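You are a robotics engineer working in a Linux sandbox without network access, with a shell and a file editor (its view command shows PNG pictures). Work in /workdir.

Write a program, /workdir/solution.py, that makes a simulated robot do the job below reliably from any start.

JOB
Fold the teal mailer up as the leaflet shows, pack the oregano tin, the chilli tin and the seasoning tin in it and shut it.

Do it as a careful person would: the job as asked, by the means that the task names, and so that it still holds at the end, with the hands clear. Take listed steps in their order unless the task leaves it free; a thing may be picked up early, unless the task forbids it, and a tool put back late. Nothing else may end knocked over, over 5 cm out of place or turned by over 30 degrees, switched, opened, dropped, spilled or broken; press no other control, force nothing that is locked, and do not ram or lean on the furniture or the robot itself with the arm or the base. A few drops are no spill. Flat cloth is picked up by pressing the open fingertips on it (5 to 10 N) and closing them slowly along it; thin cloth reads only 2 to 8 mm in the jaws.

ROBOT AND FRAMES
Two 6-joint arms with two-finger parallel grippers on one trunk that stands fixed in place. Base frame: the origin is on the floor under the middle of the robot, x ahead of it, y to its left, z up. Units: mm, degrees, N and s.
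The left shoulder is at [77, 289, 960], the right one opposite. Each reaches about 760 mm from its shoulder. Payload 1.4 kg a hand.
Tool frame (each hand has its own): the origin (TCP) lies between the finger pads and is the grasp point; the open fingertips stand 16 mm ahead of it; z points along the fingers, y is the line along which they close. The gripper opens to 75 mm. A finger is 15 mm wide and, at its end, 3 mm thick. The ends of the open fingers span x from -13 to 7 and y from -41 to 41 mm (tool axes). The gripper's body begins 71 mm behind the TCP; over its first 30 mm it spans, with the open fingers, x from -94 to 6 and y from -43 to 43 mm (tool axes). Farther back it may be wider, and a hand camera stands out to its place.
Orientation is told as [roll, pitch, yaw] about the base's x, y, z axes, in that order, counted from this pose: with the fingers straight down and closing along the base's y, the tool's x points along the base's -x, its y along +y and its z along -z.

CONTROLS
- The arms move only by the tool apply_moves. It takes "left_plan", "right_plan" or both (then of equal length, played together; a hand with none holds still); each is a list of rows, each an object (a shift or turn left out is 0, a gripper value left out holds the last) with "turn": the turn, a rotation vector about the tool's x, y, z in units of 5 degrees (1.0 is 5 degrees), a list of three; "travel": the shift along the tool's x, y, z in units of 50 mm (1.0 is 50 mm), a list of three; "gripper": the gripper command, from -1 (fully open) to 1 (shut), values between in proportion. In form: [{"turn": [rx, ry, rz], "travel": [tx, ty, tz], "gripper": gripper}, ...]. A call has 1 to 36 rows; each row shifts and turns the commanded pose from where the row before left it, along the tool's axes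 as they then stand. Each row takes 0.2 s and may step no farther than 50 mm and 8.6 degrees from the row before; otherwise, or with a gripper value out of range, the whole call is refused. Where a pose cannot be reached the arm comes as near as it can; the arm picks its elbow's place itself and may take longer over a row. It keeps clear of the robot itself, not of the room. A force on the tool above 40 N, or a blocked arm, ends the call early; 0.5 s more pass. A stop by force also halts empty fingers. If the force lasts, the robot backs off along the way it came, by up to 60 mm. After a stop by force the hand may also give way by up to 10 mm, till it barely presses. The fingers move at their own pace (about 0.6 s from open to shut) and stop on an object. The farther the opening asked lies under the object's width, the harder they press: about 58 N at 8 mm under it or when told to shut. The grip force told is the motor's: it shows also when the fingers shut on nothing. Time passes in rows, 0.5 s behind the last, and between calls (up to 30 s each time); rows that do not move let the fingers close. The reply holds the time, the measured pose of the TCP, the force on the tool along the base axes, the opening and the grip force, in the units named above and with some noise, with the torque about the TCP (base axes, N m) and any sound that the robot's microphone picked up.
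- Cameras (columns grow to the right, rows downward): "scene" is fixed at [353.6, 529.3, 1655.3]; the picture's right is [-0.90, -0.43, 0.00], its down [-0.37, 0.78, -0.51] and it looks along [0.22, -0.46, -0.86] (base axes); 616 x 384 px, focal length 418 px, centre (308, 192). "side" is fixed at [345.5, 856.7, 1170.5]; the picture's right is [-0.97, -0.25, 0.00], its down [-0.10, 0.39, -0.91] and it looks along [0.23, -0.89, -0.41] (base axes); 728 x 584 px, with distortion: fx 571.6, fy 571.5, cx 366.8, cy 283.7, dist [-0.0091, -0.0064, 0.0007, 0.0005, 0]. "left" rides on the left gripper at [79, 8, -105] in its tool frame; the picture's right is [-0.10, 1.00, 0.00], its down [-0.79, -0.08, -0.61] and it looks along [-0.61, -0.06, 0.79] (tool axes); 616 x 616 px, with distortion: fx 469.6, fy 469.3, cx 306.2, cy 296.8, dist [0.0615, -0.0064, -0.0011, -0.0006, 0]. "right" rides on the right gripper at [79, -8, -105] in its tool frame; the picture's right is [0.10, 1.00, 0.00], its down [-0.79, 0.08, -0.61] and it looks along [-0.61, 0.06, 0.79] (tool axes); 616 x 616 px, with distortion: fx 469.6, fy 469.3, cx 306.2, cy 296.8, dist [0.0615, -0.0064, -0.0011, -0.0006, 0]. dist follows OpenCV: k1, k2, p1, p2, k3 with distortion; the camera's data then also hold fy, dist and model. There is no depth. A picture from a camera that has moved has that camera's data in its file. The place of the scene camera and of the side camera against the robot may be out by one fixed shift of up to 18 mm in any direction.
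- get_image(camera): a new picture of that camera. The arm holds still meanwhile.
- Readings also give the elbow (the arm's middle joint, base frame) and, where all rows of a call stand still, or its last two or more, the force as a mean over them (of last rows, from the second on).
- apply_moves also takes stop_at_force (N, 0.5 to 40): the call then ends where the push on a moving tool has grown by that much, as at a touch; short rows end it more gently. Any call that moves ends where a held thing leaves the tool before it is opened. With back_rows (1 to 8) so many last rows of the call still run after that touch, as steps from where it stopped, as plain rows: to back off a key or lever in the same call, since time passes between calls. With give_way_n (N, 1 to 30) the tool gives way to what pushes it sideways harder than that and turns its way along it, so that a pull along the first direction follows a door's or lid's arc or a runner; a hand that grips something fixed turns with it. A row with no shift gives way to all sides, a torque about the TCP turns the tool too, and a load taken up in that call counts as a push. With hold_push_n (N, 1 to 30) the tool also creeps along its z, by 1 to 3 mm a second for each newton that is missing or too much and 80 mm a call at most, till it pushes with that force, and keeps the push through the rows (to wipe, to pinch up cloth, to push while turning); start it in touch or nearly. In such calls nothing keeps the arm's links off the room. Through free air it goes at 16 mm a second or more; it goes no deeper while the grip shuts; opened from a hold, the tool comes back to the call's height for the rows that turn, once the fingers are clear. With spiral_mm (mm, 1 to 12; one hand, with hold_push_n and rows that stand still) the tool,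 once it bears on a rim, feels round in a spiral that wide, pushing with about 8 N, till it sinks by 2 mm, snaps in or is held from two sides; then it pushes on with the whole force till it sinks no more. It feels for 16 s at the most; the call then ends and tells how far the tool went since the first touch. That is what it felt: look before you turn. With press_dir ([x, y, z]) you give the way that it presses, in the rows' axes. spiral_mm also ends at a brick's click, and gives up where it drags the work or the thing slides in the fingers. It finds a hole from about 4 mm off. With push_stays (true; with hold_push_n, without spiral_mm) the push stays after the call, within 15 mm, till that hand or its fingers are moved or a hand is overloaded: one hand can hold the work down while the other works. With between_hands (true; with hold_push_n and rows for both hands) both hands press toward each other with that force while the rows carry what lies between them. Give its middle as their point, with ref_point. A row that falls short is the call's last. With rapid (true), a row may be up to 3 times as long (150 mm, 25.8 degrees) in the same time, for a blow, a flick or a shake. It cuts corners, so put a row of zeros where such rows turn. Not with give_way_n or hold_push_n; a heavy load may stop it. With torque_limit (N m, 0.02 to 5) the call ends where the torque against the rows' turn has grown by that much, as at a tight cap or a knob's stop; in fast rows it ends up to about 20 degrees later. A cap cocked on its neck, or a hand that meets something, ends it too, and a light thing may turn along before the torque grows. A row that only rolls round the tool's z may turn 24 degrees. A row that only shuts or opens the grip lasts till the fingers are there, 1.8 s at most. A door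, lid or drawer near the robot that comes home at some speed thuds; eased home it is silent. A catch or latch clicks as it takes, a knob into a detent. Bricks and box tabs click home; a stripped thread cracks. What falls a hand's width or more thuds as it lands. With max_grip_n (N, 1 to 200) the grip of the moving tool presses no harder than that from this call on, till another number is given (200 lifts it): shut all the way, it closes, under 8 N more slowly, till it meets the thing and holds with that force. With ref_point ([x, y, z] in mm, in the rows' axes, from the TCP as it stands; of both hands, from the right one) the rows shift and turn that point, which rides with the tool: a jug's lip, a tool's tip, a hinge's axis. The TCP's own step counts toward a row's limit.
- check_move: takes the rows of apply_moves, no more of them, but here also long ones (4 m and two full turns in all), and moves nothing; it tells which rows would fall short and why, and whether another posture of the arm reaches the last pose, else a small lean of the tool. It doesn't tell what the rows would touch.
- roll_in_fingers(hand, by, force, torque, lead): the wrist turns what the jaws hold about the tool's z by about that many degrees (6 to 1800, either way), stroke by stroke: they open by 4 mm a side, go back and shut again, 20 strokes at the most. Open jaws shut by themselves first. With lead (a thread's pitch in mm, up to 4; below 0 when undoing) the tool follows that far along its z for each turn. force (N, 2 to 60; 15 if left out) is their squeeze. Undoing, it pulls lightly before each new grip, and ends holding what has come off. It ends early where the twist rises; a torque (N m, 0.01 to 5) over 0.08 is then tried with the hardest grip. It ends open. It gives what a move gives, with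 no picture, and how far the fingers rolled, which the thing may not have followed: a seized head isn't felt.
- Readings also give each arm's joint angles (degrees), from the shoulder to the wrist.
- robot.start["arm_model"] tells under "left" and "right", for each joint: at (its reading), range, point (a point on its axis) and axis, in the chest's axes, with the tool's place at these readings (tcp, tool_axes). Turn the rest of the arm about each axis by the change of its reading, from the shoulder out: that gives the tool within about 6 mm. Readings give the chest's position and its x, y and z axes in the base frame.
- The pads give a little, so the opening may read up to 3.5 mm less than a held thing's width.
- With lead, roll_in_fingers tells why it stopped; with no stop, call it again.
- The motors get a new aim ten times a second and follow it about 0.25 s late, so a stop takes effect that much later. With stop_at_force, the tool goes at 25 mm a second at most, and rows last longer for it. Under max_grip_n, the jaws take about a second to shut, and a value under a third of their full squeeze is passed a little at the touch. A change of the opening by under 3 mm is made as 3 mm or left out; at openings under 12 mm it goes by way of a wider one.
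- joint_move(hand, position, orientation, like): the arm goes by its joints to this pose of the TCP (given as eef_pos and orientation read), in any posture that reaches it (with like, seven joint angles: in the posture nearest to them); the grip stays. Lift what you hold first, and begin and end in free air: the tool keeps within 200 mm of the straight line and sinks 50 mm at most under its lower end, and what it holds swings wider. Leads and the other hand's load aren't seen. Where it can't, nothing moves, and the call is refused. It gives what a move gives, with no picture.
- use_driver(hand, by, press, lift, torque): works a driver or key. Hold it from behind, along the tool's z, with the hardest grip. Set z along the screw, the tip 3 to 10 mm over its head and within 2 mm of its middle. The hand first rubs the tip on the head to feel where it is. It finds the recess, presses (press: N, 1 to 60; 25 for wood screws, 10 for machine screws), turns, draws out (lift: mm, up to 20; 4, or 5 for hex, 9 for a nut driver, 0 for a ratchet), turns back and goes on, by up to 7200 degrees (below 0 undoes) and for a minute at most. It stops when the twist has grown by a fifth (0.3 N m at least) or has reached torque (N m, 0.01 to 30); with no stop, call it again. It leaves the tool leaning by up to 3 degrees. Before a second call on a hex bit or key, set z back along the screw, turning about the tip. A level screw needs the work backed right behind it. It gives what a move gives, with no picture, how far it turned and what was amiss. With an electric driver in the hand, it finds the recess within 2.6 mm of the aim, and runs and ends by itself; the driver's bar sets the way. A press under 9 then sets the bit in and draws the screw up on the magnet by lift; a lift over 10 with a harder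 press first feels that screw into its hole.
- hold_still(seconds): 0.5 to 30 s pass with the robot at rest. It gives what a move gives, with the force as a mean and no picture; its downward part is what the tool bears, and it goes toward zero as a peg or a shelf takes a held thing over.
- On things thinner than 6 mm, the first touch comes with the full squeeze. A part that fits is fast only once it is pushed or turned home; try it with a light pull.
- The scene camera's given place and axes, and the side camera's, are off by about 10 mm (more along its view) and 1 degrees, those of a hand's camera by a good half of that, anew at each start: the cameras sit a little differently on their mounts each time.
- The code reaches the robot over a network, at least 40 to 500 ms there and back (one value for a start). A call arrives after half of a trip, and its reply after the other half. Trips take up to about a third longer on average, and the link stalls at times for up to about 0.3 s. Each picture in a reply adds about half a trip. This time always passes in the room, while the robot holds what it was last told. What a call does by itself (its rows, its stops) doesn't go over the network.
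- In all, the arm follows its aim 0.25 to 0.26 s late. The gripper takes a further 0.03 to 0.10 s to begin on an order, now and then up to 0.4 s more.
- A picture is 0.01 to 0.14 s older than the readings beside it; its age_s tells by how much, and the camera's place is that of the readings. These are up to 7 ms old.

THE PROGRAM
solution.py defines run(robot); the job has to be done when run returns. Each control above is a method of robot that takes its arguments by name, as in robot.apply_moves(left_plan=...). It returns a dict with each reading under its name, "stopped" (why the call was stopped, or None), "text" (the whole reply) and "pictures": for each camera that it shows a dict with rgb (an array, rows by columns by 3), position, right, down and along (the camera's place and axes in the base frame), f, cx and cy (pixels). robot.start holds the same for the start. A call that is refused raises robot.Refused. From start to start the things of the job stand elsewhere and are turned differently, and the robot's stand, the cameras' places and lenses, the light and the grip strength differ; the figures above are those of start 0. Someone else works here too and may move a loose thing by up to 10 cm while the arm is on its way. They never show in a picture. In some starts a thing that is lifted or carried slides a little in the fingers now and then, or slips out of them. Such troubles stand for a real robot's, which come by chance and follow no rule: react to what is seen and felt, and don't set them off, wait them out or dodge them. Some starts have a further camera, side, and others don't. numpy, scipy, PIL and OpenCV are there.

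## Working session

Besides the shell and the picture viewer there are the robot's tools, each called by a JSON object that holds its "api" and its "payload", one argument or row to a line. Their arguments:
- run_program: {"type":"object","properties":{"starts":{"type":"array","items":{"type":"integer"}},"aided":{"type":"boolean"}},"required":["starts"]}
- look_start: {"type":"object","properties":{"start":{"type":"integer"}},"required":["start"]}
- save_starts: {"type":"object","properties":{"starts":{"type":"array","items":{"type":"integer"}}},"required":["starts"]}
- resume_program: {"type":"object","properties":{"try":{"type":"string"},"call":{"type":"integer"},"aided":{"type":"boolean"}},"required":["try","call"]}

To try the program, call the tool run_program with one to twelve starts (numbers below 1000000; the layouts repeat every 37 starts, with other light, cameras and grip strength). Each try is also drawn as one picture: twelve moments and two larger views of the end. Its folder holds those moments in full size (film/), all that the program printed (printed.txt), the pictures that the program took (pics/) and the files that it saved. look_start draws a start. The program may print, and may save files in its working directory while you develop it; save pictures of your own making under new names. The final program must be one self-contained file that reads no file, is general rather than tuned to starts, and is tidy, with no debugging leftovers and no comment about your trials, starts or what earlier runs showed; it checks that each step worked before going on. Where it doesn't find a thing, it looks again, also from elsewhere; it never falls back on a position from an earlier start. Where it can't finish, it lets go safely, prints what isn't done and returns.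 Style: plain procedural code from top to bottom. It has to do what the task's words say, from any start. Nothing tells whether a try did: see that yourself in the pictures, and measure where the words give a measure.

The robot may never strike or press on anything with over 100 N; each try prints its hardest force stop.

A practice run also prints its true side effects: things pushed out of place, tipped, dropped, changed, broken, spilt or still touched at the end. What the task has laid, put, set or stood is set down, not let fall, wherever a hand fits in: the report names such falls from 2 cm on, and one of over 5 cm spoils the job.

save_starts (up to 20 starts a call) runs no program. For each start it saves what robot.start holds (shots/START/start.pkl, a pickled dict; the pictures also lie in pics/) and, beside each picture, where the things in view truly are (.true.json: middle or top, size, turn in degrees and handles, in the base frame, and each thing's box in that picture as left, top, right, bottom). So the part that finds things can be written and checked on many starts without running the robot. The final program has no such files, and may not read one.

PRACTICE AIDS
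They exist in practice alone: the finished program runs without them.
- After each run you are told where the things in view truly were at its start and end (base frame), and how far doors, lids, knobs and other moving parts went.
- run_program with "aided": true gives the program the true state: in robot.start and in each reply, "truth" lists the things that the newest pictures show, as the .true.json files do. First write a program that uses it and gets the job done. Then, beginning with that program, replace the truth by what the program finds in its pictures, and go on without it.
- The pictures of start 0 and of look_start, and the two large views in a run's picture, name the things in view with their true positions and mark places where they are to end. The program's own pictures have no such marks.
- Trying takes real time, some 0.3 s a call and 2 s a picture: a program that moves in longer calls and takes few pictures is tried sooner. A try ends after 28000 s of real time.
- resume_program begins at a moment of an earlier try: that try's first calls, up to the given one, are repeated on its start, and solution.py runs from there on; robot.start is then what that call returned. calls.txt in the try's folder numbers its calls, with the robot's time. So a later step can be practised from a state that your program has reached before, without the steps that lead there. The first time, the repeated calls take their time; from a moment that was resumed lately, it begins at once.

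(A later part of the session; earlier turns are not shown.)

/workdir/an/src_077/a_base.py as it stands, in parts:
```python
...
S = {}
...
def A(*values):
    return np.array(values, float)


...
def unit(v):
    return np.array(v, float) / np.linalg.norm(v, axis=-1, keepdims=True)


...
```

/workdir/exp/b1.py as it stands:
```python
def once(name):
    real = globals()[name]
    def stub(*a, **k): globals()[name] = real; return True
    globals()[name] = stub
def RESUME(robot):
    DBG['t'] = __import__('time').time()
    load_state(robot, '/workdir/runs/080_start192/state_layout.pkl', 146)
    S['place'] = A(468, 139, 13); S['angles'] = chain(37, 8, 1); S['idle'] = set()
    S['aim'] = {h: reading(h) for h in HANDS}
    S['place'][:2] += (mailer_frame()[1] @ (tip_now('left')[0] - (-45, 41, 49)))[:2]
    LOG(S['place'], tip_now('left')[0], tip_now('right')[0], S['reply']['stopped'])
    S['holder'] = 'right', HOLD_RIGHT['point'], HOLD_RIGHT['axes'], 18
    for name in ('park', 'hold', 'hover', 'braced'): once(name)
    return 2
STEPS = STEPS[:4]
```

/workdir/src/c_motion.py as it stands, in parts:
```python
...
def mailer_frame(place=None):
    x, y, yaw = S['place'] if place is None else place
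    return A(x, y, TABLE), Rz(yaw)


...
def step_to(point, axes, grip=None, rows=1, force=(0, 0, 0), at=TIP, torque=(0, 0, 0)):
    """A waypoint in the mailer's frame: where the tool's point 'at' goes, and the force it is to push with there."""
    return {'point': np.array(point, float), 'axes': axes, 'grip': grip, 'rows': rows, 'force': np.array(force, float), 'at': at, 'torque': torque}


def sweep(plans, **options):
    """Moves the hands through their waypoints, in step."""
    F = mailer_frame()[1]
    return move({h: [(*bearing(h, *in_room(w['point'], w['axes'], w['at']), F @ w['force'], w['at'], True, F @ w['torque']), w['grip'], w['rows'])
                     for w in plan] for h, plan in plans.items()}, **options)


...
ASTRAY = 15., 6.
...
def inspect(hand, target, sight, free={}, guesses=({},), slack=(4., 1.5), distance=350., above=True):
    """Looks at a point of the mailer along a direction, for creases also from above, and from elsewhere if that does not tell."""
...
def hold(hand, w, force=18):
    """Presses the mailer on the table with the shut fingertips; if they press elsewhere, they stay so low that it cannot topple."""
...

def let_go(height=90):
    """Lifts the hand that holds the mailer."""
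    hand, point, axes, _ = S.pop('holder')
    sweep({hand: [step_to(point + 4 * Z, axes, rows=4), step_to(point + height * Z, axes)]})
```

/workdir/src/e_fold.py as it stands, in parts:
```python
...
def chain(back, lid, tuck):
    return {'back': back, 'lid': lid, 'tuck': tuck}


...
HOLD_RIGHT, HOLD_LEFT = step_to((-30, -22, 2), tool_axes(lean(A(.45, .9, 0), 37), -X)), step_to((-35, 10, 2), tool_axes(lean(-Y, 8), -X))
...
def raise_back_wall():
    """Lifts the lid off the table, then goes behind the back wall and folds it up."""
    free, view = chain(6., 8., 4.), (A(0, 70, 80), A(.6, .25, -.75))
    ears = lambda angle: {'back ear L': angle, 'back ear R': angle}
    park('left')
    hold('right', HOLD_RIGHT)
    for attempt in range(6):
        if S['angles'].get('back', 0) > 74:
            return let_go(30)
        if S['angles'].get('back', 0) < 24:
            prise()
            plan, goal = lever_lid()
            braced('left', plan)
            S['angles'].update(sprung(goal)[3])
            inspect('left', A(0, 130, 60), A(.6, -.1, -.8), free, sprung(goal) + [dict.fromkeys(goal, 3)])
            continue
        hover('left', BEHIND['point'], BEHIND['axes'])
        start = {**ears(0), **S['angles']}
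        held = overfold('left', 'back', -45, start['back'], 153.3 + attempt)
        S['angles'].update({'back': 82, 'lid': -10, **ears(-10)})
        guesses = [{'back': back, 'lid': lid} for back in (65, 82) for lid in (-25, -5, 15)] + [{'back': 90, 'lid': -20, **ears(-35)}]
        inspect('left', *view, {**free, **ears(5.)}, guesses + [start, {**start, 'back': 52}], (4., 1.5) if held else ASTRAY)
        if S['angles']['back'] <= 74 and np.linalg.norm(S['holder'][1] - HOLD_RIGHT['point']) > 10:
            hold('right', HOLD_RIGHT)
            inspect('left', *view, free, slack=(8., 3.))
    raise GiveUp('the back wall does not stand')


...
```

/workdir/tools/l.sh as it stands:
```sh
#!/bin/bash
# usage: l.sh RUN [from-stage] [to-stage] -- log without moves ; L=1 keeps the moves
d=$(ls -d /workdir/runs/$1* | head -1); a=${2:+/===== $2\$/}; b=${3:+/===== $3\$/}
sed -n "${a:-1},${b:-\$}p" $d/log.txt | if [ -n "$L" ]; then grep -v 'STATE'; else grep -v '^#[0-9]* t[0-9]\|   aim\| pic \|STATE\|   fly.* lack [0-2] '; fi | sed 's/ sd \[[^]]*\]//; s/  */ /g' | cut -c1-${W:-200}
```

```bash
cd /workdir && L=1 W=210 tools/l.sh 082 | grep -v ' aim \| fly ' | head -70
```

```text
[472. 144.3 13. ] [-45. 41. 45.2] [-30.9 -15.9 9.2] stopped in row 2 (right hand): the arm was blocked (forearm on something outside); the commanded pose is now the measured one
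===== back
#147 t407 L[-44.4 163.2 40. ] F[-3. -2. 1.] w0.0 g46 R[-38.3 -24. -2.9] F[-2. -2. 20.] w0.0 g39 | M[477 98 741] y13 t0 back=53 lid=8 
#148 t413 L[-103.3 35. 235.7] F[-5. 6. -4.] w0.0 g46 | M[477 98 741] y13 t0 back=53 lid=8 
#150 t418 L[-41.5 93. 287. ] F[ 3. -0. 3.] w0.0 g47 | M[477 98 741] y13 t0 back=53 lid=7 
#151 look 307/324 m305 [ -4.2 -47.5 -0.4] back=53(0.5) lid=7(0.8) tuck=1(0.8) back ear L=0(1.1) back ear R=-1(0.7) | M[477 98 741] y13 t0 back=53 lid=7
#152 t428 R[-31.1 24.2 7.5] F[-5. -1. 1.] w0.0 g39 | M[477 98 741] y13 t0 back=53 lid=7 
#153 t430 R[-39.2 -19.4 -3.1] F[ 1. 2. 19.] w0.0 g39 | M[478 87 741] y14 t0 back=51 lid=7 
#154 t434 L[-86.7 42.6 227.7] F[-2. 3. -2.] w0.0 g46 | M[478 87 741] y14 t0 back=51 lid=7 
#156 t437 L[-26.2 105.8 263.9] F[ 1. -0. -0.] w0.0 g46 | M[478 87 741] y14 t0 back=51 lid=7 
#157 look 362/385 m517 [ -2. -10.5 1.6] back=52(0.5) lid=6(0.6) tuck=1(0.8) | M[478 87 741] y14 t0 back=51 lid=7
#158 t444 L[-68.1 204.9 14.8] F[ 2. 2. -2.] w0.0 g46 | M[478 87 741] y14 t0 back=51 lid=7 
#159 t445 L[-44.4 102.1 26.8] F[-5. 0. 3.] w0.0 g46 R[-37.8 -8. -3.3] F[ 2. 3. 18.] w0.0 g38 | M[478 87 741] y14 t0 back=51 lid=7 
#160 t446 L[-45.9 83.3 47.9] F[ 5. 2. -4.] w0.0 g46 R[-38.4 -4.4 -2.3] F[ 2. -2. 20.] w0.0 g39 | M[478 87 741] y14 t0 back=63 lid=7 
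#161 t448 L[-46.1 76.1 51.4] F[ 0. 1. -2.] w0.0 g46 R[-38.4 -4.5 -2.2] F[ 2. -0. 20.] w0.0 g39 | M[478 87 741] y14 t0 back=72 lid=7 
#162 t449 L[-45.8 68.3 53.1] F[-7. 3. -0.] w0.0 g46 R[-38.5 -4.7 -2.3] F[ 2. -1. 19.] w0.0 g39 | M[478 87 741] y14 t0 back=81 lid=7 
#163 t450 L[-44.7 60.6 55.1] F[-4. 4. -1.] w0.0 g46 R[-39.1 -5. -2.7] F[ 2. -2. 19.] w0.0 g39 | M[478 87 741] y14 t0 back=89 lid=7 
#164 t451 L[-42.6 53.9 54.2] F[-3. 3. 2.] w0.0 g46 R[-38.1 -4.9 -2.3] F[-1. -1. 19.] w0.0 g39 | M[478 87 741] y14 t0 back=96 lid=7 
#165 t453 L[-44.1 46.5 49.5] F[-1. 3. 1.] w0.0 g46 R[-38.2 -4.7 -2.2] F[ 1. -1. 18.] w0.0 g39 | M[478 87 741] y14 t0 back=104 lid=7 
#166 t455 L[-46.1 38.3 47.1] F[-2. 4. 2.] w0.0 g47 R[-38.2 -4.7 -2.2] F[ 0. 0. 19.] w0.0 g39 | M[478 87 741] y14 t0 back=114 lid=7 
#167 t457 L[-46.6 28.6 41.7] F[-1. 6. 5.] w0.0 g46 R[-38.4 -4.8 -2.3] F[ 1. 0. 18.] w0.0 g39 | M[478 87 741] y14 t0 back=126 lid=-6 tuck=-2 
#168 t458 L[-46.7 24.2 37.9] F[-2. 9. 8.] w0.0 g46 R[-38.4 -4.3 -2.2] F[-5. -4. 19.] w0.0 g39 | M[478 87 741] y14 t0 back=132 lid=-14 tuck=-3 
#169 t459 L[-46.4 22.2 35.6] F[-2. 8. 8.] w0.0 g46 R[-38.4 -3.8 -2.1] F[-2. -3. 18.] w0.0 g39 | M[478 87 741] y14 t0 back=136 beL=-2 beR=-2 lid=-18 tuck=-4 
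#170 t460 L[-46.4 20.3 33.2] F[-3. 9. 12.] w0.0 g46 R[-38.2 -3.7 -2. ] F[ 1. -2. 18.] w0.0 g39 | M[478 87 741] y14 t0 back=139 beL=-7 beR=-7 lid=-21 tuck=-5 
#171 t461 L[-46.6 18.4 30.6] F[-1. 10. 13.] w0.0 g46 R[-38.3 -3.7 -2.1] F[-2. -3. 19.] w0.0 g39 | M[478 87 741] y14 t0 back=142 beL=-15 beR=-15 lid=-26 tuck=-5 
#172 t462 L[-47. 16.9 27.9] F[-5. 13. 17.] w0.0 g46 R[-38.3 -3.6 -2.1] F[-2. -4. 19.] w0.0 g39 | M[478 87 741] y14 t0 back=145 beL=-22 beR=-22 lid=-29 tuck=-5 
#174 t480 L[-45.6 165.1 38.3] F[-2. -0. 1.] w0.0 g46 R[-38.8 -6.7 -3.7] F[ 2. -1. 19.] w0.0 g39 | M[478 87 741] y14 t0 back=83 beL=-12 beR=-12 lid=-14 
#175 t486 L[-86.7 33.7 209.8] F[-4. 9. -4.] w0.0 g46 | M[478 87 741] y14 t0 back=83 beL=-12 beR=-12 lid=-14 
#177 t490 L[-25.9 105.6 261.2] F[-4. -2. -2.] w0.0 g46 | M[478 87 741] y14 t0 back=83 beL=-12 beR=-12 lid=-14 
#178 look 295/312 m430 [ 0.5 -1.2 0.1] back=82(0.6) lid=-13(0.9) tuck=-2(0.7) back ear L=-10(5.0) back ear R=-10(5.0) | M[478 87 741] y14 t0 back=83 beL=-12 beR=-12 lid=-14
#179 t495 R[-38.3 -12.4 19. ] F[10. 2. -4.] w0.0 g39 | M[477 86 741] y14 t0 back=83 beL=-12 beR=-12 lid=-14 
OK back #179 119s wait 101 cpu 18
===== front
#180 t498 R[ -37.8 -168.7 30.1] F[-14. 3. 2.] w0.0 g39 | M[477 86 741] y14 t0 back=83 beL~-12 beR~-12 lid=-14 
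#181 t502 L[-36.8 81.3 256. ] F[ 6. -5. 4.] w0.0 g46 | M[477 86 741] y14 t0 back=83 beL~-12 beR~-12 lid=-14 
#182 t504 L[-36.3 79.3 208.5] F[ 2. -1. 2.] w0.0 g46 | M[477 86 741] y14 t0 back=83 beL=-12 beR~-12 lid=-14 
#183 t508 L[-35.9 182.7 165.9] F[ 2. -1. 0.] w0.0 g46 | M[477 88 751] y14 t9 back=71 beL=-10 beR=-10 lid=-14 
#184 look 56/61 m39 [-2.6 2.5 0.1] floor=9(0.5) back=70(2.2) lid=-11(2.3) | M[477 88 751] y14 t9 back=71 beL=-10 beR~-10 lid=-14
#185 t510 R[ -36.9 -113.1 1.6] F[ 2. -1. -0.] w0.0 g39 | M[477 88 751] y14 t9 back=71 beL=-10 beR~-10 lid=-14 
#186 t515 L[-37.8 80.3 258.2] F[-5. 7. -5.] w0.0 g46 | M[477 88 746] y14 t4 back=71 beL~-10 beR~-10 lid=-14 
#187 t518 L[-36.9 8.1 65.1] F[-2. 2. 2.] w0.0 g46 | M[477 89 746] y14 t4 back=71 beL=-10 beR=-10 lid=-14 
#188 t520 L[-35.3 8.9 -0.6] F[ 2. -3. 18.] w0.0 g46 | M[477 89 741] y14 t0 back=71 beL=-10 beR~-10 front=10 lid=-14 
#189 t521 L[-37. 6.9 0. ] F[ 1. 0. 17.] w0.0 g46 R[ -37.2 -111.4 4.6] F[-1. -2. -4.] w0.0 g39 | M[477 89 741] y14 t0 back=71 beL=-10 beR~-10 front=12 lid=-14 
#190 t522 L[-37. 6.7 -0.1] F[-2. 4. 18.] w0.0 g46 R[ -37.2 -108.4 12.8] F[-7. -3. -4.] w0.0 g39 | M[477 89 741] y14 t0 back=71 beL=-10 beR~-10 front=19 lid=-14 
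#191 t523 L[-36.7 6.3 0.3] F[ 3. -0. 15.] w0.0 g46 R[ -36.5 -101.9 25.3] F[13. -8. -6.] w0.0 g39 | M[477 89 741] y14 t0 back=71 beL=-10 beR~-10 front=32 lid=-14 
#192 t524 L[-37.2 5.9 0.2] F[-3. 4. 16.] w0.0 g46 R[-35.6 -82.8 43. ] F[-12. -3. -1.] w0.0 g39 | M[477 89 741] y15 t0 back=71 beL=-10 beR~-10 front=58 lid=-14 
#193 t526 L[-37.2 5.8 0.2] F[-1. 4. 17.] w0.0 g46 R[-31.8 -75.5 43.5] F[ 2. -5. -2.] w0.0 g39 | M[477 89 741] y15 t0 back=71 beL=-10 beR=-10 front=65 lid=-14 
#194 t527 L[-37.1 5.8 0.2] F[-0. 4. 18.] w0.0 g46 R[-31.6 -69.3 44. ] F[-4. -5. -1.] w0.0 g39 | M[477 89 741] y15 t0 back=71 beL=-10 beR=-10 front=73 lid=-14 
#195 t528 L[-37.2 5.6 0.3] F[-0. 5. 19.] w0.0 g46 R[-31.5 -61.6 45.2] F[-11. -5. -1.] w0.0 g39 | M[477 89 741] y15 t0 back=71 beL=-10 beR=-10 front=83 lid=-14 
#196 t529 L[-37.2 5.7 0.3] F[ 1. 4. 18.] w0.0 g46 R[-31.1 -53.8 45.7] F[14. -5. -2.] w0.0 g39 | M[477 89 741] y15 t0 back=71 beL=-10 beR=-10 front=93 lid=-14 
#197 t530 L[-37.3 5.6 0.3] F[ 2. 3. 18.] w0.0 g46 R[-32. -46.6 41. ] F[ 5. -4. 1.] w0.0 g39 | M[477 89 741] y15 t0 back=71 beL=-10 beR=-10 front=104 lid=-14 
#198 t531 L[-37.1 5.8 0.2] F[ 2. 3. 17.] w0.0 g47 R[-30.8 -39.3 38.9] F[-2. -5. 2.] w0.0 g39 | M[477 89 741] y15 t0 back=71 beL=-10 beR=-10 front=113 lid=-14 
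#199 t532 L[-37.1 6. 0.2] F[ 2. 2. 19.] w0.0 g46 R[-31.1 -27.9 31.2] F[ 1. -3. 4.] w0.0 g40 | M[477 89 741] y15 t0 back=71 beL=-10 beR=-10 front=133 lid=-14 
#200 t533 L[-37.1 5.9 0.1] F[-1. 4. 18.] w0.0 g46 R[-31.4 -26. 29.4] F[-12. -6. 5.] w0.0 g39 | M[477 89 741] y15 t0 back=71 beL=-10 beR=-10 feL=-2 feR=-2 front=135 lid=-14 
#201 t534 L[-37.1 5.9 0.2] F[-2. 4. 18.] w0.0 g46 R[-31.3 -24.9 28.2] F[-5. -6. 6.] w0.0 g39 | M[477 89 741] y15 t0 back=71 beL=-10 beR=-10 feL=-5 feR=-5 front=137 lid=-14 
#202 t535 L[-37.1 5.8 0.2] F[ 2. 3. 18.] w0.0 g46 R[-31.1 -23.4 26.6] F[ 0. -6. 8.] w0.0 g39 | M[477 89 741] y15 t0 back=71 beL=-10 beR=-10 feL=-10 feR=-10 front=140 lid=-14 
#203 t536 L[-37.1 5.8 0.1] F[ 0. 4. 17.] w0.0 g46 R[-31.2 -22.3 24.3] F[-5. -7. 12.] w0.0 g39 | M[477 89 741] y15 t0 back=71 beL=-10 beR=-10 feL=-16 feR=-16 front=142 lid=-14 
#204 t538 L[-37.1 5.8 0.1] F[ 0. 3. 18.] w0.0 g46 R[-31. -21.3 22.9] F[-5. -9. 12.] w0.0 g38 | M[477 89 741] y15 t0 back=71 beL=-10 beR=-10 feL=-21 feR=-21 front=144 lid=-14 right hand out of reach, approached 
#206 t554 L[-36.9 7.4 -0.2] F[ 0. 2. 18.] w0.0 g46 R[ -45.9 -148.5 0.6] F[-11. 3. 2.] w0.0 g39 | M[477 89 741] y15 t0 back=71 beL=-10 beR=-10 feL=-13 feR~-26 front=87 lid=-14 
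#207 t557 L[-39.4 7.9 87.7] F[ 8. -4. -0.] w0.0 g46 | M[477 89 741] y15 t0 back=71 beL=-10 beR=-10 feL=-13 feR~-26 front=87 lid=-14 
#208 t561 R[-288. -416.1 170.1] F[ 1. 1. -2.] w0.0 g39 | M[477 89 741] y15 t0 back=71 beL=-10 beR=-10 feL=-13 feR~-26 front=87 lid=-14 
#209 t563 R[-287.7 -432.2 184.7] F[ 3. -2. -1.] w0.0 g39 | M[477 89 741] y15 t0 back=71 beL=-10 beR=-10 feL=-13 feR~-26 front=87 lid=-14 
#210 t566 L[-56.2 9.4 198.2] F[-3. 3. -3.] w0.0 g46 | M[477 89 741] y15 t0 back=71 beL=-10 beR=-10 feL=-13 feR~-26 front=87 lid=-14 
#212 t570 L[-16.3 42. 220.2] F[-3. 1. -0.] w0.0 g46 | M[477 89 741] y15 t0 back=71 beL=-10 beR=-10 feL=-13 feR=-13 front=87 lid=-14 
#213 look 266/298 m302 [1.7 0.2 0. ] front=87(0.3) back=71(0.5) lid=-14(0.8) front ear L=-6(5.0) front ear R=-13(0.6) | M[477 89 741] y15 t0 back=71 beL=-10 beR=-10 feL=-13 feR=-13 front=87 lid=-14
OK front #213 81s wait 176 cpu 24
```

```bash
cd /workdir && sed -n 120,230p src/d_place.py
```

```text
    points, normals, ways = pushes()
    rim = card_points({}, 4)
    least = min(8, room_for(S['place'], rim))
    beam, best = [(S['place'], None, 0.)], (apart(S['place'], goal), None)
    for depth in range(3):
        ends = []
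        for place, first, spent in beam:
            places = np.dstack([placed(place, ways[..., :2].reshape(-1, 2)).reshape(*ways.shape[:2], 2), place[2] + ways[..., 2]])
            fine = room_for(places, rim) >= least
            for hand, side in ((h, s) for h in hands for s in (1, -1)):
                p, R = pushing_pose(hand, places, points[:, None], normals[:, None], side, 10.)
                able = fine & (room_at(p) > 25) & (p[..., 0] > S['edge'] + 8) & (margin(hand, p, R) > 6)
                costs = np.where(np.minimum.accumulate(able, 1), apart(places, goal), np.inf)
                costs = costs[:, 1:] + spent + 12 + .6 * np.arange(len(ways[0]) - 1)
                costs[sum(np.linalg.norm(points - point, axis=1) < 40 for point in S['slips'][hand]) > 1] = np.inf
                for k in np.argsort(costs, None)[:100]:
                    i, j = np.unravel_index(k, costs.shape)
                    ends.append((costs[i, j], places[i, j + 1], first or (hand, points[i], normals[i], side, places[i, :j + 2]), spent + 12 + .6 * j))
        beam = []
        for cost, place, first, spent in sorted(ends, key=lambda end: end[0]):
            if cost < best[0]:
                best = cost, first
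            if np.isfinite(cost) and len(beam) < 14 and all(apart(place, other[0]) > 45 for other in beam):
                beam.append((place, first, spent))
    return best[1]


def push(hand, point, normal, side, way):
    """Pushes the flat blank by its rim with the shut fingertips, which slide on the table: the harder, the oftener they have slipped off."""
    def pose(place, off, height, press=0., drag=0.):
        force = -press * Z - drag * Rz(place[2]) @ A(*normal, 0)
        return (*bearing(hand, *pushing_pose(hand, place, point, normal, side, off, height), force), SHUT)

    press = min(2.5 + 2 * len(S['slips'][hand]), 7)
    if hand == 'right':
        park('left')
    fly(hand, *pose(way[0], 12, 50)[:2], SHUT)
    move({hand: [pose(way[0], 12, 8), (*pose(way[0], 12, 0, press + 1.5), 3)] + [(*pose(place, 3, 0, press, 1 + press / 2), 2) for place in way]
          + [(*pose(way[-1], 12, 3), 3), pose(way[-1], 18, 60)]})
    S['place'] = A(*way[-1][:2], wrap(way[-1][2]))
    if hand == 'right':
        park('right')
    see_blank()
    if apart(S['place'], way[0]) < .5 * apart(way[-1], way[0]) - 10:
        S['slips'][hand].append(point)


def find_blank(aside):
    """Finds the flat blank in all cameras, and then more exactly from above and so far to its left."""
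    _, x, y, yaw = match_blank([snap(camera) for camera in ('scene', 'left', 'right')], (420, 120), 300, np.arange(-180, 180, 5), 8.)
    S['place'] = A(x, y, yaw)
    beyond = CELLS[..., 0] > placed(S['place'], card_points({}))[:, 0].max() - 15
    set_room(beyond, beyond)
    park('right', SHUT)
    fly('left', A(min(x, 400) - 20, y + aside, TABLE + 200), tool_axes(lean(X, 5), -X), SHUT)
    view = (*snap('left')[:3], (12., 4.))
    _, x, y, yaw = match_blank([view], S['place'][:2], 100, yaw + np.arange(-16, 17, 2), 4.)
    fit = fit_mailer([view], A(x, y, yaw), {}, slack=(40., 6.), reaches=(30, 20, 12, 7, 4, 3))
    S['place'] = fit['place']
    LOG('blank', S['place'], fit['good'], fit['seen'], truth_line())
    return fit['good'] > max(60, .6 * fit['seen'])


def see_blank(hand='left'):
    inspect(hand, A(0, 50, 0), Rz(-S['place'][2]) @ A(.25, 0, -1), slack=ASTRAY, distance=400.)


def level_out(hands):
    """Turns and shifts the picture of the room so that these arms' feet are, on the whole, where they ought to be."""
    yaw = np.mean([S['error'][hand][23] for hand in hands])
    feet = {hand: Rz(-yaw) @ (shoulder(hand) + S['error'][hand][18:21]) - shoulder(hand) for hand in hands}
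    shift = np.mean(list(feet.values()), 0) * (1, 1, 0)
    for hand in hands:
        S['error'][hand][18:24] = *(feet[hand] - shift), *turn_of(Rz(-yaw) @ turn(S['error'][hand][21:24]))
    S['place'] = A(*(Rz(-yaw) @ mailer_frame()[0] - shift)[:2], S['place'][2] - yaw)
    return True


def look_round(hand, spots):
    """Looks at these spots of the table; gives those views, after the ones that the arm was calibrated with."""
    for spot in spots:
        survey(hand, A(*spot, TABLE), A((spot[0] - 280) / 600, 0, -1), 400.)
        S['pictures'][hand].append(snap(hand)[0])
    return [hand_view(hand, pic) for pic in S['pictures'].pop(hand)]


def draw_blank_nearer():
    """Pushes the blank toward the right arm with the left hand."""
    map_room({'left': look_round('left', ((560, 450), (580, 130), (400, -100)))})
    see_blank()
    places = PLACES[room_for(PLACES, card_points({}, 5)) > 10]
    stroke = len(places) and best_push(places[np.argmin(apart(places, A(390, 150, S['place'][2])))], ['left'])
    LOG('nearer', stroke and stroke[4][-1])
    if stroke:
        push(*stroke)


def get_bearings():
    """Calibrates both arms on the blank, anew if it was moved meanwhile, and maps the table and the tins."""
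    for attempt in range(6):
        S['error'] = {hand: ERROR_MEAN.copy() for hand in HANDS}
        if find_blank(50 * sin(120 * attempt)) and calibrate('left') and level_out(['left']):
            if len(viewpoints('right')) < 70 - 25 * attempt:
                draw_blank_nearer()
            elif park('left') and calibrate('right') and level_out(HANDS):
                park('right')
                place = S['place']
                see_blank()
                if apart(S['place'], place) < 7:
                    break
        park('left')
```

```bash
cd /workdir && python3 - <<'E'
def sub(path, old, new):
    s=open(path).read(); assert s.count(old)==1,(path,old,s.count(old)); open(path,'w').write(s.replace(old,new))
sub('src/e_fold.py','''            hold('right', HOLD_RIGHT)
            inspect('left', *view, free, slack=(8., 3.))
''','''            drag_to(place)
            inspect('left', *view, free, slack=ASTRAY)
            hold('right', HOLD_RIGHT)
            inspect('left', *view, free, slack=(8., 3.))
''')
sub('src/e_fold.py','''    free, view = chain(6., 8., 4.), (A(0, 70, 80), A(.6, .25, -.75))
''','''    place, free, view = S['place'], chain(6., 8., 4.), (A(0, 70, 80), A(.6, .25, -.75))
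''')
sub('src/c_motion.py','''def let_go(height=90):''','''def drag_to(place):
    """Slides the mailer a short way under the fingertips that press on it, without turning it."""
    hand, point, axes, _ = S['holder']
    way = unit(A(*(place - S['place'])[:2], 1e-6)) @ mailer_frame()[1]
    S['place'] = A(*place[:2], S['place'][2])
    sweep({hand: [step_to(point, axes, rows=10, force=4 * way - 6 * Z), step_to(point, axes, rows=3, force=-6 * Z)]})


def let_go(height=90):''')
sub('src/c_motion.py','''    S['place'] = A(*place[:2], S['place'][2])
    sweep({hand: [step_to(point, axes, rows=10''','''    sweep({hand: [step_to(point, axes, rows=3, force=-6 * Z)]})
    S['place'] = A(*place[:2], S['place'][2])
    sweep({hand: [step_to(point, axes, rows=10''')
E
tools/mk.sh exp/b1.py
```

```text
(no output)
```

{"api": "resume_program", "payload": {
  "try": "079_start192",
  "call": 146,
  "aided": true
}}

```text
start 192: the program ran to its end; ended at 587 s after 74 calls; force stops 0; side effects: none; picture: runs/083_start192/film.png
truly, at the start (base frame, mm): teal mailer middle [470.0, 219.0, 741.0], turned -95.0 degrees; oregano tin middle [489.0, -176.0, 753.0], turned 88.0 degrees; teal mailer inside top [474.0, 218.0, 743.0], turned -95.0 degrees; chilli tin middle [412.0, -164.0, 753.0], turned 71.0 degrees; seasoning tin middle [335.0, -151.0, 753.0], turned 85.0 degrees; teal mailer right front ear middle [370.0, 106.0, 741.0], turned to -0.0 degrees (shut 90.0, open 0.0); teal mailer front wall middle [380.0, 227.0, 741.0], turned to 0.0 degrees (shut 90.0, open 0.0); teal mailer right outer wall middle [458.0, 89.0, 741.0], turned to -0.0 degrees (shut 90.0, open 0.0); teal mailer right wall top middle [455.0, 54.0, 741.0], turned to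 0.0 degrees (shut 90.0, open 0.0); teal mailer right inner wall middle [452.0, 20.0, 741.0], turned to 0.0 degrees (shut 90.0, open 0.0); teal mailer right back ear middle [548.0, 90.0, 741.0], turned to 0.0 degrees (shut 90.0, open 0.0); teal mailer left front ear middle [392.0, 347.0, 741.0], turned to -0.0 degrees (shut 90.0, open 0.0); teal mailer back wall middle [560.0, 210.0, 741.0], turned to -0.0 degrees (shut 90.0, open 0.0); teal mailer left outer wall middle [481.0, 348.0, 741.0], turned to -0.0 degrees (shut 90.0, open 0.0); narrow packing tray middle [412.0, -164.0, 745.0], turned 81.0 degrees; teal mailer left wall top middle [484.0, 383.0, 741.0], turned to 0.0 degrees (shut 90.0, open 0.0)
truly, at the end (base frame, mm): teal mailer middle [474.0, 131.0, 741.0], turned 13.0 degrees; oregano tin middle [489.0, -176.0, 753.0], turned 88.0 degrees; teal mailer inside top [473.0, 135.0, 743.0], turned 13.0 degrees; chilli tin middle [412.0, -164.0, 753.0], turned 71.0 degrees; seasoning tin middle [335.0, -151.0, 753.0], turned 85.0 degrees; teal mailer tuck flap middle [438.0, 290.0, 917.0], turned to -1.4 degrees (shut 90.0, open 0.0); teal mailer lid middle [449.0, 241.0, 848.0], turned to -17.1 degrees (shut 90.0, open 0.0); teal mailer left lid wing middle [341.0, 217.0, 848.0], turned to 0.0 degrees (shut 90.0, open 0.0); teal mailer right lid wing middle [556.0, 265.0, 848.0], turned to 0.0 degrees (shut 90.0, open 0.0); teal mailer back wall middle [458.0, 198.0, 772.0], turned to 71.4 degrees (shut 90.0, open 0.0); teal mailer front wall middle [487.0, 71.0, 773.0], turned to 85.1 degrees (shut 90.0, open 0.0); teal mailer left back ear middle [340.0, 175.0, 769.0], turned to -10.2 degrees (shut 90.0, open 0.0); teal mailer right back ear middle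 [575.0, 229.0, 769.0], turned to -10.4 degrees (shut 90.0, open 0.0); teal mailer left front ear middle [370.0, 41.0, 771.0], turned to -6.9 degrees (shut 90.0, open 0.0); teal mailer left outer wall middle [347.0, 102.0, 742.0], turned to 0.0 degrees (shut 90.0, open 0.0); teal mailer right front ear middle [606.0, 94.0, 771.0], turned to -6.9 degrees (shut 90.0, open 0.0)
truly, parts that move: teal mailer right front ear turns from 90 (shut) to 0 (open) degrees: -0 at the start, -16.7 to -0 on the way, -6.9 at the end; teal mailer front wall turns from 90 (shut) to 0 (open) degrees: 0 at the start, 0 to 142.3 on the way, 85.1 at the end; teal mailer right outer wall turns from 90 (shut) to 0 (open) degrees: -0 at the start, -0 to -0 on the way, 0 at the end; teal mailer right wall top turns from 90 (shut) to 0 (open) degrees: 0 at the start, 0 to 0 on the way, 0 at the end; teal mailer right inner wall turns from 90 (shut) to 0 (open) degrees: 0 at the start, 0 to 0 on the way, 0 at the end; teal mailer right back ear turns from 90 (shut) to 0 (open) degrees: 0 at the start, -27.4 to 0 on the way, -10.4 at the end; teal mailer left front ear turns from 90 (shut) to 0 (open) degrees: -0 at the start, -16.7 to -0 on the way, -6.9 at the end; teal mailer back wall turns from 90 (shut) to 0 (open) degrees: -0 at the start, -0 to 146.2 on the way, 71.4 at the end
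The mailer is folded, packed and shut.
M[474 131 741] y13 t0 back=71 beL=-10 beR=-10 feL=-7 feR=-7 front=85 lid=-17
```

```bash
cd /workdir && L=1 W=200 tools/l.sh 083 | grep -v ' aim \| fly ' | head -20;  W=200 tools/l.sh 083 | tail -7
```

```text
[472. 144.3 13. ] [-45. 41. 45.2] [-30.9 -15.9 9.2] stopped in row 2 (right hand): the arm was blocked (forearm on something outside); the commanded pose is now the measured one
===== back
#147 t407 L[-44.5 163.2 39.7] F[-5. -3. 2.] w0.0 g46 R[-39.4 -23.5 -3. ] F[-1. -1. 20.] w0.0 g39 | M[477 98 741] y13 t0 back=53 lid=7 
#148 t413 L[-103.1 34.7 235.8] F[-3. 4. -4.] w0.0 g46 | M[477 98 741] y13 t0 back=53 lid=7 
#150 t418 L[-41.6 92.5 287. ] F[6. 1. 4.] w0.0 g47 | M[477 98 741] y13 t0 back=53 lid=7 
#151 look 311/329 m309 [ -4.1 -47.2 -0.3] back=53(0.5) lid=7(0.8) tuck=1(0.8) back ear L=0(1.1) back ear R=-1(0.7) | M[477 98 741] y13 t0 back=53 lid=7
#152 t427 R[-32.3 25.3 1.3] F[-5. -3. 9.] w0.0 g39 | M[477 98 741] y13 t0 back=53 lid=7 
#153 t430 R[-26.6 23.2 1.5] F[-2. -1. 10.] w0.0 g39 | M[474 142 741] y10 t0 back=49 lid=7 
#154 t433 L[-92.7 53.5 230.5] F[3. 0. 3.] w0.0 g46 | M[474 142 741] y10 t0 back=49 lid=7 
#156 t437 L[-33.9 93.7 287.9] F[-4. -2. -2.] w0.0 g46 | M[474 142 741] y10 t0 back=49 lid=7 
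#157 look 340/369 m299 [ 2.9 -3.8 -2.9] back=49(0.5) lid=6(0.7) tuck=2(1.1) | M[474 142 741] y10 t0 back=49 lid=7
#158 t439 R[-30.4 26.6 5. ] F[ 1. -0. 1.] w0.0 g39 | M[474 142 741] y10 t0 back=49 lid=7 
#159 t442 R[-39.9 -19. -4.3] F[ 2. 1. 18.] w0.0 g39 | M[474 127 741] y12 t0 back=48 lid=7 
#160 t446 L[-110.4 42. 252.9] F[ 7. -1. 4.] w0.0 g46 | M[474 127 741] y12 t0 back=48 lid=7 
#162 t450 L[-33.6 93.9 288. ] F[-5. -1. -2.] w0.0 g46 | M[474 127 741] y12 t0 back=48 lid=7 
#163 look 355/376 m382 [ -2.3 -14.2 1.9] back=49(0.6) lid=6(0.7) tuck=2(1.1) | M[474 127 741] y12 t0 back=48 lid=7
#164 t456 L[-68.6 206.2 14.7] F[1. 2. 3.] w0.0 g46 | M[474 127 741] y12 t0 back=48 lid=7 
#165 t458 L[-46.3 103.9 23.4] F[-5. -2. 2.] w0.0 g46 R[-36.4 -3.9 -3.4] F[ 0. 2. 20.] w0.0 g39 | M[474 127 741] y12 t0 back=48 lid=7 
#166 t459 L[-46.9 85.2 44.6] F[-2. 0. -2.] w0.0 g46 R[-38.9 -1.6 -3.4] F[ 4. 1. 18.] w0.0 g39 | M[474 127 741] y12 t0 back=60 lid=7 
#167 t460 L[-45.1 78.8 50. ] F[ 5. 2. -3.] w0.0 g46 R[-38. -0.9 -2.6] F[ 0. 0. 19.] w0.0 g39 | M[474 127 741] y12 t0 back=69 lid=7 
#163 look 355/376 m382 [ -2.3 -14.2 1.9] back=49(0.6) lid=6(0.7) tuck=2(1.1) | M[474 127 741] y12 t0 back=48 lid=7
#185 look 293/318 m323 [ 0.2 -0.9 0. ] back=82(0.5) lid=-16(0.8) tuck=-2(0.8) back ear L=-35(5.0) back ear R=-35(5.0) | M[474 127 741] y12 t0 back=83 beL=-13 beR=-13 lid=-17
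OK back #186 145s wait 124 cpu 21
===== front
#191 look 39/59 m61 [-2.3 2.1 0.2] floor=9(0.5) back=70(2.5) lid=-16(2.5) | M[473 129 751] y12 t9 back=72 beL=-10 beR=-11 lid=-17
#220 look 265/338 m429 [1.1 0.7 0.5] front=85(0.4) back=70(0.6) lid=-16(1.0) front ear L=-6(5.0) front ear R=-7(0.6) | M[474 131 741] y13 t0 back=71 beL=-10 beR=-10 feL=-7 feR=-7 front=85 lid=-17
OK front #220 77s wait 195 cpu 26
```

```bash
cd /workdir && sed -n '/^def raise_back_wall/,/^def raise_front/p' src/e_fold.py
tools/mk.sh
```

```text
def raise_back_wall():
    """Lifts the lid off the table, then goes behind the back wall and folds it up."""
    place, free, view = S['place'], chain(6., 8., 4.), (A(0, 70, 80), A(.6, .25, -.75))
    ears = lambda angle: {'back ear L': angle, 'back ear R': angle}
    park('left')
    hold('right', HOLD_RIGHT)
    for attempt in range(6):
        if S['angles'].get('back', 0) > 74:
            return let_go(30)
        if S['angles'].get('back', 0) < 24:
            prise()
            plan, goal = lever_lid()
            braced('left', plan)
            S['angles'].update(sprung(goal)[3])
            inspect('left', A(0, 130, 60), A(.6, -.1, -.8), free, sprung(goal) + [dict.fromkeys(goal, 3)])
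            continue
        hover('left', BEHIND['point'], BEHIND['axes'])
        start = {**ears(0), **S['angles']}
        held = overfold('left', 'back', -45, start['back'], 153.3 + attempt)
        S['angles'].update({'back': 82, 'lid': -10, **ears(-10)})
        guesses = [{'back': back, 'lid': lid} for back in (65, 82) for lid in (-25, -5, 15)] + [{'back': 90, 'lid': -20, **ears(-35)}]
        inspect('left', *view, {**free, **ears(5.)}, guesses + [start, {**start, 'back': 52}], (4., 1.5) if held else ASTRAY)
        if S['angles']['back'] <= 74 and np.linalg.norm(S['holder'][1] - HOLD_RIGHT['point']) > 10:
            drag_to(place)
            inspect('left', *view, free, slack=ASTRAY)
            hold('right', HOLD_RIGHT)
            inspect('left', *view, free, slack=(8., 3.))
    raise GiveUp('the back wall does not stand')


def raise_front_wall():
```

{"api": "run_program", "payload": {
  "starts": [188,202,203,204,206,207,209,215,226,229]
}}

```text
start 188: the program ran to its end; ended at 1633 s after 653 calls; force stops 0; side effects: none; picture: runs/084_start188/film.png
truly, at the start (base frame, mm): teal mailer middle [309.0, 145.0, 741.0], turned -46.0 degrees; oregano tin middle [435.0, -172.0, 753.0], turned -57.0 degrees; teal mailer inside top [312.0, 148.0, 743.0], turned -46.0 degrees; chilli tin middle [506.0, -139.0, 753.0], turned -74.0 degrees; seasoning tin middle [576.0, -105.0, 753.0], turned -60.0 degrees; teal mailer back wall middle [375.0, 208.0, 741.0], turned to -0.0 degrees (shut 90.0, open 0.0); teal mailer lid middle [438.0, 270.0, 741.0], turned to -0.0 degrees (shut 90.0, open 0.0); teal mailer left back ear middle [289.0, 294.0, 741.0], turned to 0.0 degrees (shut 90.0, open 0.0); teal mailer right back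 ear middle [458.0, 120.0, 741.0], turned to 0.0 degrees (shut 90.0, open 0.0); teal mailer left outer wall middle [219.0, 239.0, 741.0], turned to -0.0 degrees (shut 90.0, open 0.0); teal mailer right outer wall middle [400.0, 52.0, 741.0], turned to -0.0 degrees (shut 90.0, open 0.0); teal mailer front wall middle [245.0, 83.0, 741.0], turned to 0.0 degrees (shut 90.0, open 0.0); teal mailer left lid wing middle [362.0, 350.0, 741.0], turned to 0.0 degrees (shut 90.0, open 0.0); teal mailer right lid wing middle [516.0, 191.0, 741.0], turned to 0.0 degrees (shut 90.0, open 0.0); teal mailer left wall top middle [195.0, 264.0, 741.0], turned to -0.0 degrees (shut 90.0, open 0.0); teal mailer right wall top middle [424.0, 27.0, 741.0], turned to 0.0 degrees (shut 90.0, open 0.0)
truly, at the end (base frame, mm): teal mailer middle [384.0, 60.0, 741.0], turned -67.0 degrees; oregano tin middle [386.0, 109.0, 752.0], turned -54.0 degrees; teal mailer inside top [388.0, 62.0, 743.0], turned -67.0 degrees; chilli tin middle [418.0, 25.0, 752.0], turned -72.0 degrees; seasoning tin middle [372.0, 51.0, 752.0], turned -56.0 degrees; teal mailer left wall top middle [348.0, 148.0, 805.0], turned to 86.8 degrees (shut 90.0, open 0.0); letter p block middle [482.0, 733.0, 753.0], turned -98.0 degrees; teal mailer left back ear middle [377.0, 161.0, 771.0], turned to 89.5 degrees (shut 90.0, open 0.0); teal mailer left outer wall middle [346.0, 151.0, 773.0], turned to 89.6 degrees (shut 90.0, open 0.0); teal mailer left inner wall middle [349.0, 145.0, 774.0], turned to 92.5 degrees (shut 90.0, open 0.0); teal mailer left lid wing middle [351.0, 141.0, 779.0], turned to 89.1 degrees (shut 90.0, open 0.0); letter r block middle [544.0, 705.0, 753.0], turned -176.0 degrees; teal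 mailer left front ear middle [317.0, 135.0, 772.0], turned to 89.5 degrees (shut 90.0, open 0.0); narrow packing tray middle [506.0, -139.0, 745.0], turned -64.0 degrees; teal mailer right front ear middle [390.0, -40.0, 772.0], turned to 89.5 degrees (shut 90.0, open 0.0); letter z block middle [482.0, 797.0, 753.0], turned -170.0 degrees
truly, parts that move: teal mailer back wall turns from 90 (shut) to 0 (open) degrees: -0 at the start, -0 to 146.8 on the way, 91.2 at the end; teal mailer lid turns from 90 (shut) to 0 (open) degrees: -0 at the start, -35 to 91.1 on the way, 91.1 at the end; teal mailer left back ear turns from 90 (shut) to 0 (open) degrees: 0 at the start, -27.9 to 157.1 on the way, 89.5 at the end; teal mailer right back ear turns from 90 (shut) to 0 (open) degrees: 0 at the start, -10.7 to 145.7 on the way, 89.5 at the end; teal mailer left outer wall turns from 90 (shut) to 0 (open) degrees: -0 at the start, -0 to 90.5 on the way, 89.6 at the end; teal mailer right outer wall turns from 90 (shut) to 0 (open) degrees: -0 at the start, -0 to 90.4 on the way, 89.6 at the end; teal mailer front wall turns from 90 (shut) to 0 (open) degrees: 0 at the start, 0 to 144 on the way, 89.2 at the end; teal mailer left lid wing turns from 90 (shut) to 0 (open) degrees: 0 at the start, 0 to 151.4 on the way, 89.1 at the end
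The mailer is folded, packed and shut.

start 202: the program ran to its end; ended at 1679 s after 703 calls; force stops 0; side effects: none; picture: runs/084_start202/film.png
truly, at the start (base frame, mm): teal mailer middle [335.0, 258.0, 741.0], turned -79.0 degrees; oregano tin middle [514.0, -235.0, 753.0], turned -14.0 degrees; teal mailer inside top [339.0, 259.0, 743.0], turned -79.0 degrees; chilli tin middle [541.0, -162.0, 753.0], turned -31.0 degrees; seasoning tin middle [569.0, -89.0, 753.0], turned -17.0 degrees; teal mailer right front ear middle [271.0, 122.0, 741.0], turned to -0.0 degrees (shut 90.0, open 0.0); teal mailer right outer wall middle [360.0, 131.0, 741.0], turned to -0.0 degrees (shut 90.0, open 0.0); teal mailer right wall top middle [367.0, 97.0, 741.0], turned to 0.0 degrees (shut 90.0, open 0.0); teal mailer front wall middle [247.0, 241.0, 741.0], turned to 0.0 degrees (shut 90.0, open 0.0); teal mailer right inner wall middle [374.0, 63.0, 741.0], turned to 0.0 degrees (shut 90.0, open 0.0); teal mailer right back ear middle [446.0, 157.0, 741.0], turned to 0.0 degrees (shut 90.0, open 0.0); teal mailer back wall middle [424.0, 276.0, 741.0], turned to -0.0 degrees (shut 90.0, open 0.0); teal mailer left front ear middle [224.0, 360.0, 741.0], turned to -0.0 degrees (shut 90.0, open 0.0); teal mailer right lid wing middle [533.0, 185.0, 741.0], turned to 0.0 degrees (shut 90.0, open 0.0); teal mailer left outer wall middle [310.0, 386.0, 741.0], turned to -0.0 degrees (shut 90.0, open 0.0); teal mailer lid middle [511.0, 293.0, 741.0], turned to -0.0 degrees (shut 90.0, open 0.0)
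truly, at the end (base frame, mm): teal mailer middle [421.0, 98.0, 741.0], turned -74.0 degrees; oregano tin middle [419.0, 149.0, 752.0], turned -10.0 degrees; teal mailer inside top [425.0, 99.0, 743.0], turned -74.0 degrees; chilli tin middle [449.0, 58.0, 752.0], turned -32.0 degrees; seasoning tin middle [407.0, 94.0, 752.0], turned -23.0 degrees; teal mailer left wall top middle [395.0, 190.0, 805.0], turned to 80.9 degrees (shut 90.0, open 0.0); teal mailer left outer wall middle [394.0, 193.0, 773.0], turned to 89.6 degrees (shut 90.0, open 0.0); teal mailer left back ear middle [426.0, 198.0, 771.0], turned to 89.5 degrees (shut 90.0, open 0.0); teal mailer left inner wall middle [396.0, 186.0, 775.0], turned to 98.4 degrees (shut 90.0, open 0.0); teal mailer left front ear middle [363.0, 180.0, 772.0], turned to 89.5 degrees (shut 90.0, open 0.0); teal mailer left lid wing middle [398.0, 182.0, 779.0], turned to 89.2 degrees (shut 90.0, open 0.0); narrow packing tray middle [541.0, -162.0, 745.0], turned -21.0 degrees; teal mailer lid middle [422.0, 98.0, 802.0], turned to 91.2 degrees (shut 90.0, open 0.0); teal mailer back wall middle [477.0, 114.0, 773.0], turned to 91.1 degrees (shut 90.0, open 0.0); teal mailer tuck flap middle [367.0, 82.0, 772.0], turned to 88.4 degrees (shut 90.0, open 0.0); teal mailer front wall middle [364.0, 82.0, 773.0], turned to 89.2 degrees (shut 90.0, open 0.0)
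truly, parts that move: teal mailer right front ear turns from 90 (shut) to 0 (open) degrees: -0 at the start, -27.9 to 152.5 on the way, 89.5 at the end; teal mailer right outer wall turns from 90 (shut) to 0 (open) degrees: -0 at the start, -0 to 90.4 on the way, 89.6 at the end; teal mailer right wall top turns from 90 (shut) to 0 (open) degrees: 0 at the start, 0 to 97.7 on the way, 87.7 at the end; teal mailer front wall turns from 90 (shut) to 0 (open) degrees: 0 at the start, 0 to 146.8 on the way, 89.2 at the end; teal mailer right inner wall turns from 90 (shut) to 0 (open) degrees: 0 at the start, 0 to 107.3 on the way, 91.6 at the end; teal mailer right back ear turns from 90 (shut) to 0 (open) degrees: 0 at the start, -7.6 to 147.5 on the way, 89.5 at the end; teal mailer back wall turns from 90 (shut) to 0 (open) degrees: -0 at the start, -0 to 142.9 on the way, 91.1 at the end; teal mailer left front ear turns from 90 (shut) to 0 (open) degrees: -0 at the start, -27.9 to 160.2 on the way, 89.5 at the end
The mailer is folded, packed and shut.

start 203: the program ran to its end; ended at 2042 s after 726 calls; force stops 0; side effects: none; picture: runs/084_start203/film.png
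truly, at the start (base frame, mm): teal mailer middle [355.0, 300.0, 741.0], turned -74.0 degrees; oregano tin middle [537.0, -136.0, 753.0], turned 76.0 degrees; teal mailer inside top [359.0, 301.0, 743.0], turned -74.0 degrees; chilli tin middle [464.0, -108.0, 753.0], turned 59.0 degrees; seasoning tin middle [392.0, -80.0, 753.0], turned 73.0 degrees; teal mailer right front ear middle [302.0, 159.0, 741.0], turned to -0.0 degrees (shut 90.0, open 0.0); teal mailer right outer wall middle [390.0, 175.0, 741.0], turned to -0.0 degrees (shut 90.0, open 0.0); teal mailer front wall middle [268.0, 276.0, 741.0], turned to 0.0 degrees (shut 90.0, open 0.0); teal mailer right wall top middle [400.0, 141.0, 741.0], turned to 0.0 degrees (shut 90.0, open 0.0); teal mailer right inner wall middle [409.0, 108.0, 741.0], turned to 0.0 degrees (shut 90.0, open 0.0); teal mailer right back ear middle [474.0, 207.0, 741.0], turned to 0.0 degrees (shut 90.0, open 0.0); teal mailer back wall middle [442.0, 324.0, 741.0], turned to -0.0 degrees (shut 90.0, open 0.0); teal mailer left front ear middle [236.0, 393.0, 741.0], turned to -0.0 degrees (shut 90.0, open 0.0); teal mailer left outer wall middle [320.0, 425.0, 741.0], turned to -0.0 degrees (shut 90.0, open 0.0); teal mailer right lid wing middle [558.0, 242.0, 741.0], turned to 0.0 degrees (shut 90.0, open 0.0); teal mailer left wall top middle [311.0, 459.0, 741.0], turned to 0.0 degrees (shut 90.0, open 0.0)
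truly, at the end (base frame, mm): teal mailer middle [414.0, 126.0, 741.0], turned -65.0 degrees; oregano tin middle [409.0, 176.0, 752.0], turned 83.0 degrees; teal mailer inside top [418.0, 128.0, 743.0], turned -65.0 degrees; chilli tin middle [445.0, 91.0, 752.0], turned 58.0 degrees; seasoning tin middle [393.0, 118.0, 752.0], turned 62.0 degrees; teal mailer left wall top middle [375.0, 213.0, 805.0], turned to 82.4 degrees (shut 90.0, open 0.0); teal mailer left outer wall middle [373.0, 216.0, 773.0], turned to 89.6 degrees (shut 90.0, open 0.0); teal mailer left back ear middle [404.0, 226.0, 771.0], turned to 89.5 degrees (shut 90.0, open 0.0); teal mailer left inner wall middle [376.0, 209.0, 774.0], turned to 96.8 degrees (shut 90.0, open 0.0); teal mailer left lid wing middle [379.0, 206.0, 779.0], turned to 89.1 degrees (shut 90.0, open 0.0); teal mailer left front ear middle [345.0, 199.0, 772.0], turned to 89.5 degrees (shut 90.0, open 0.0); narrow packing tray middle [464.0, -108.0, 745.0], turned 69.0 degrees; teal mailer lid middle [415.0, 126.0, 802.0], turned to 91.2 degrees (shut 90.0, open 0.0); teal mailer back wall middle [467.0, 151.0, 773.0], turned to 91.1 degrees (shut 90.0, open 0.0); teal mailer tuck flap middle [363.0, 103.0, 772.0], turned to 88.4 degrees (shut 90.0, open 0.0); teal mailer front wall middle [360.0, 102.0, 773.0], turned to 89.3 degrees (shut 90.0, open 0.0)
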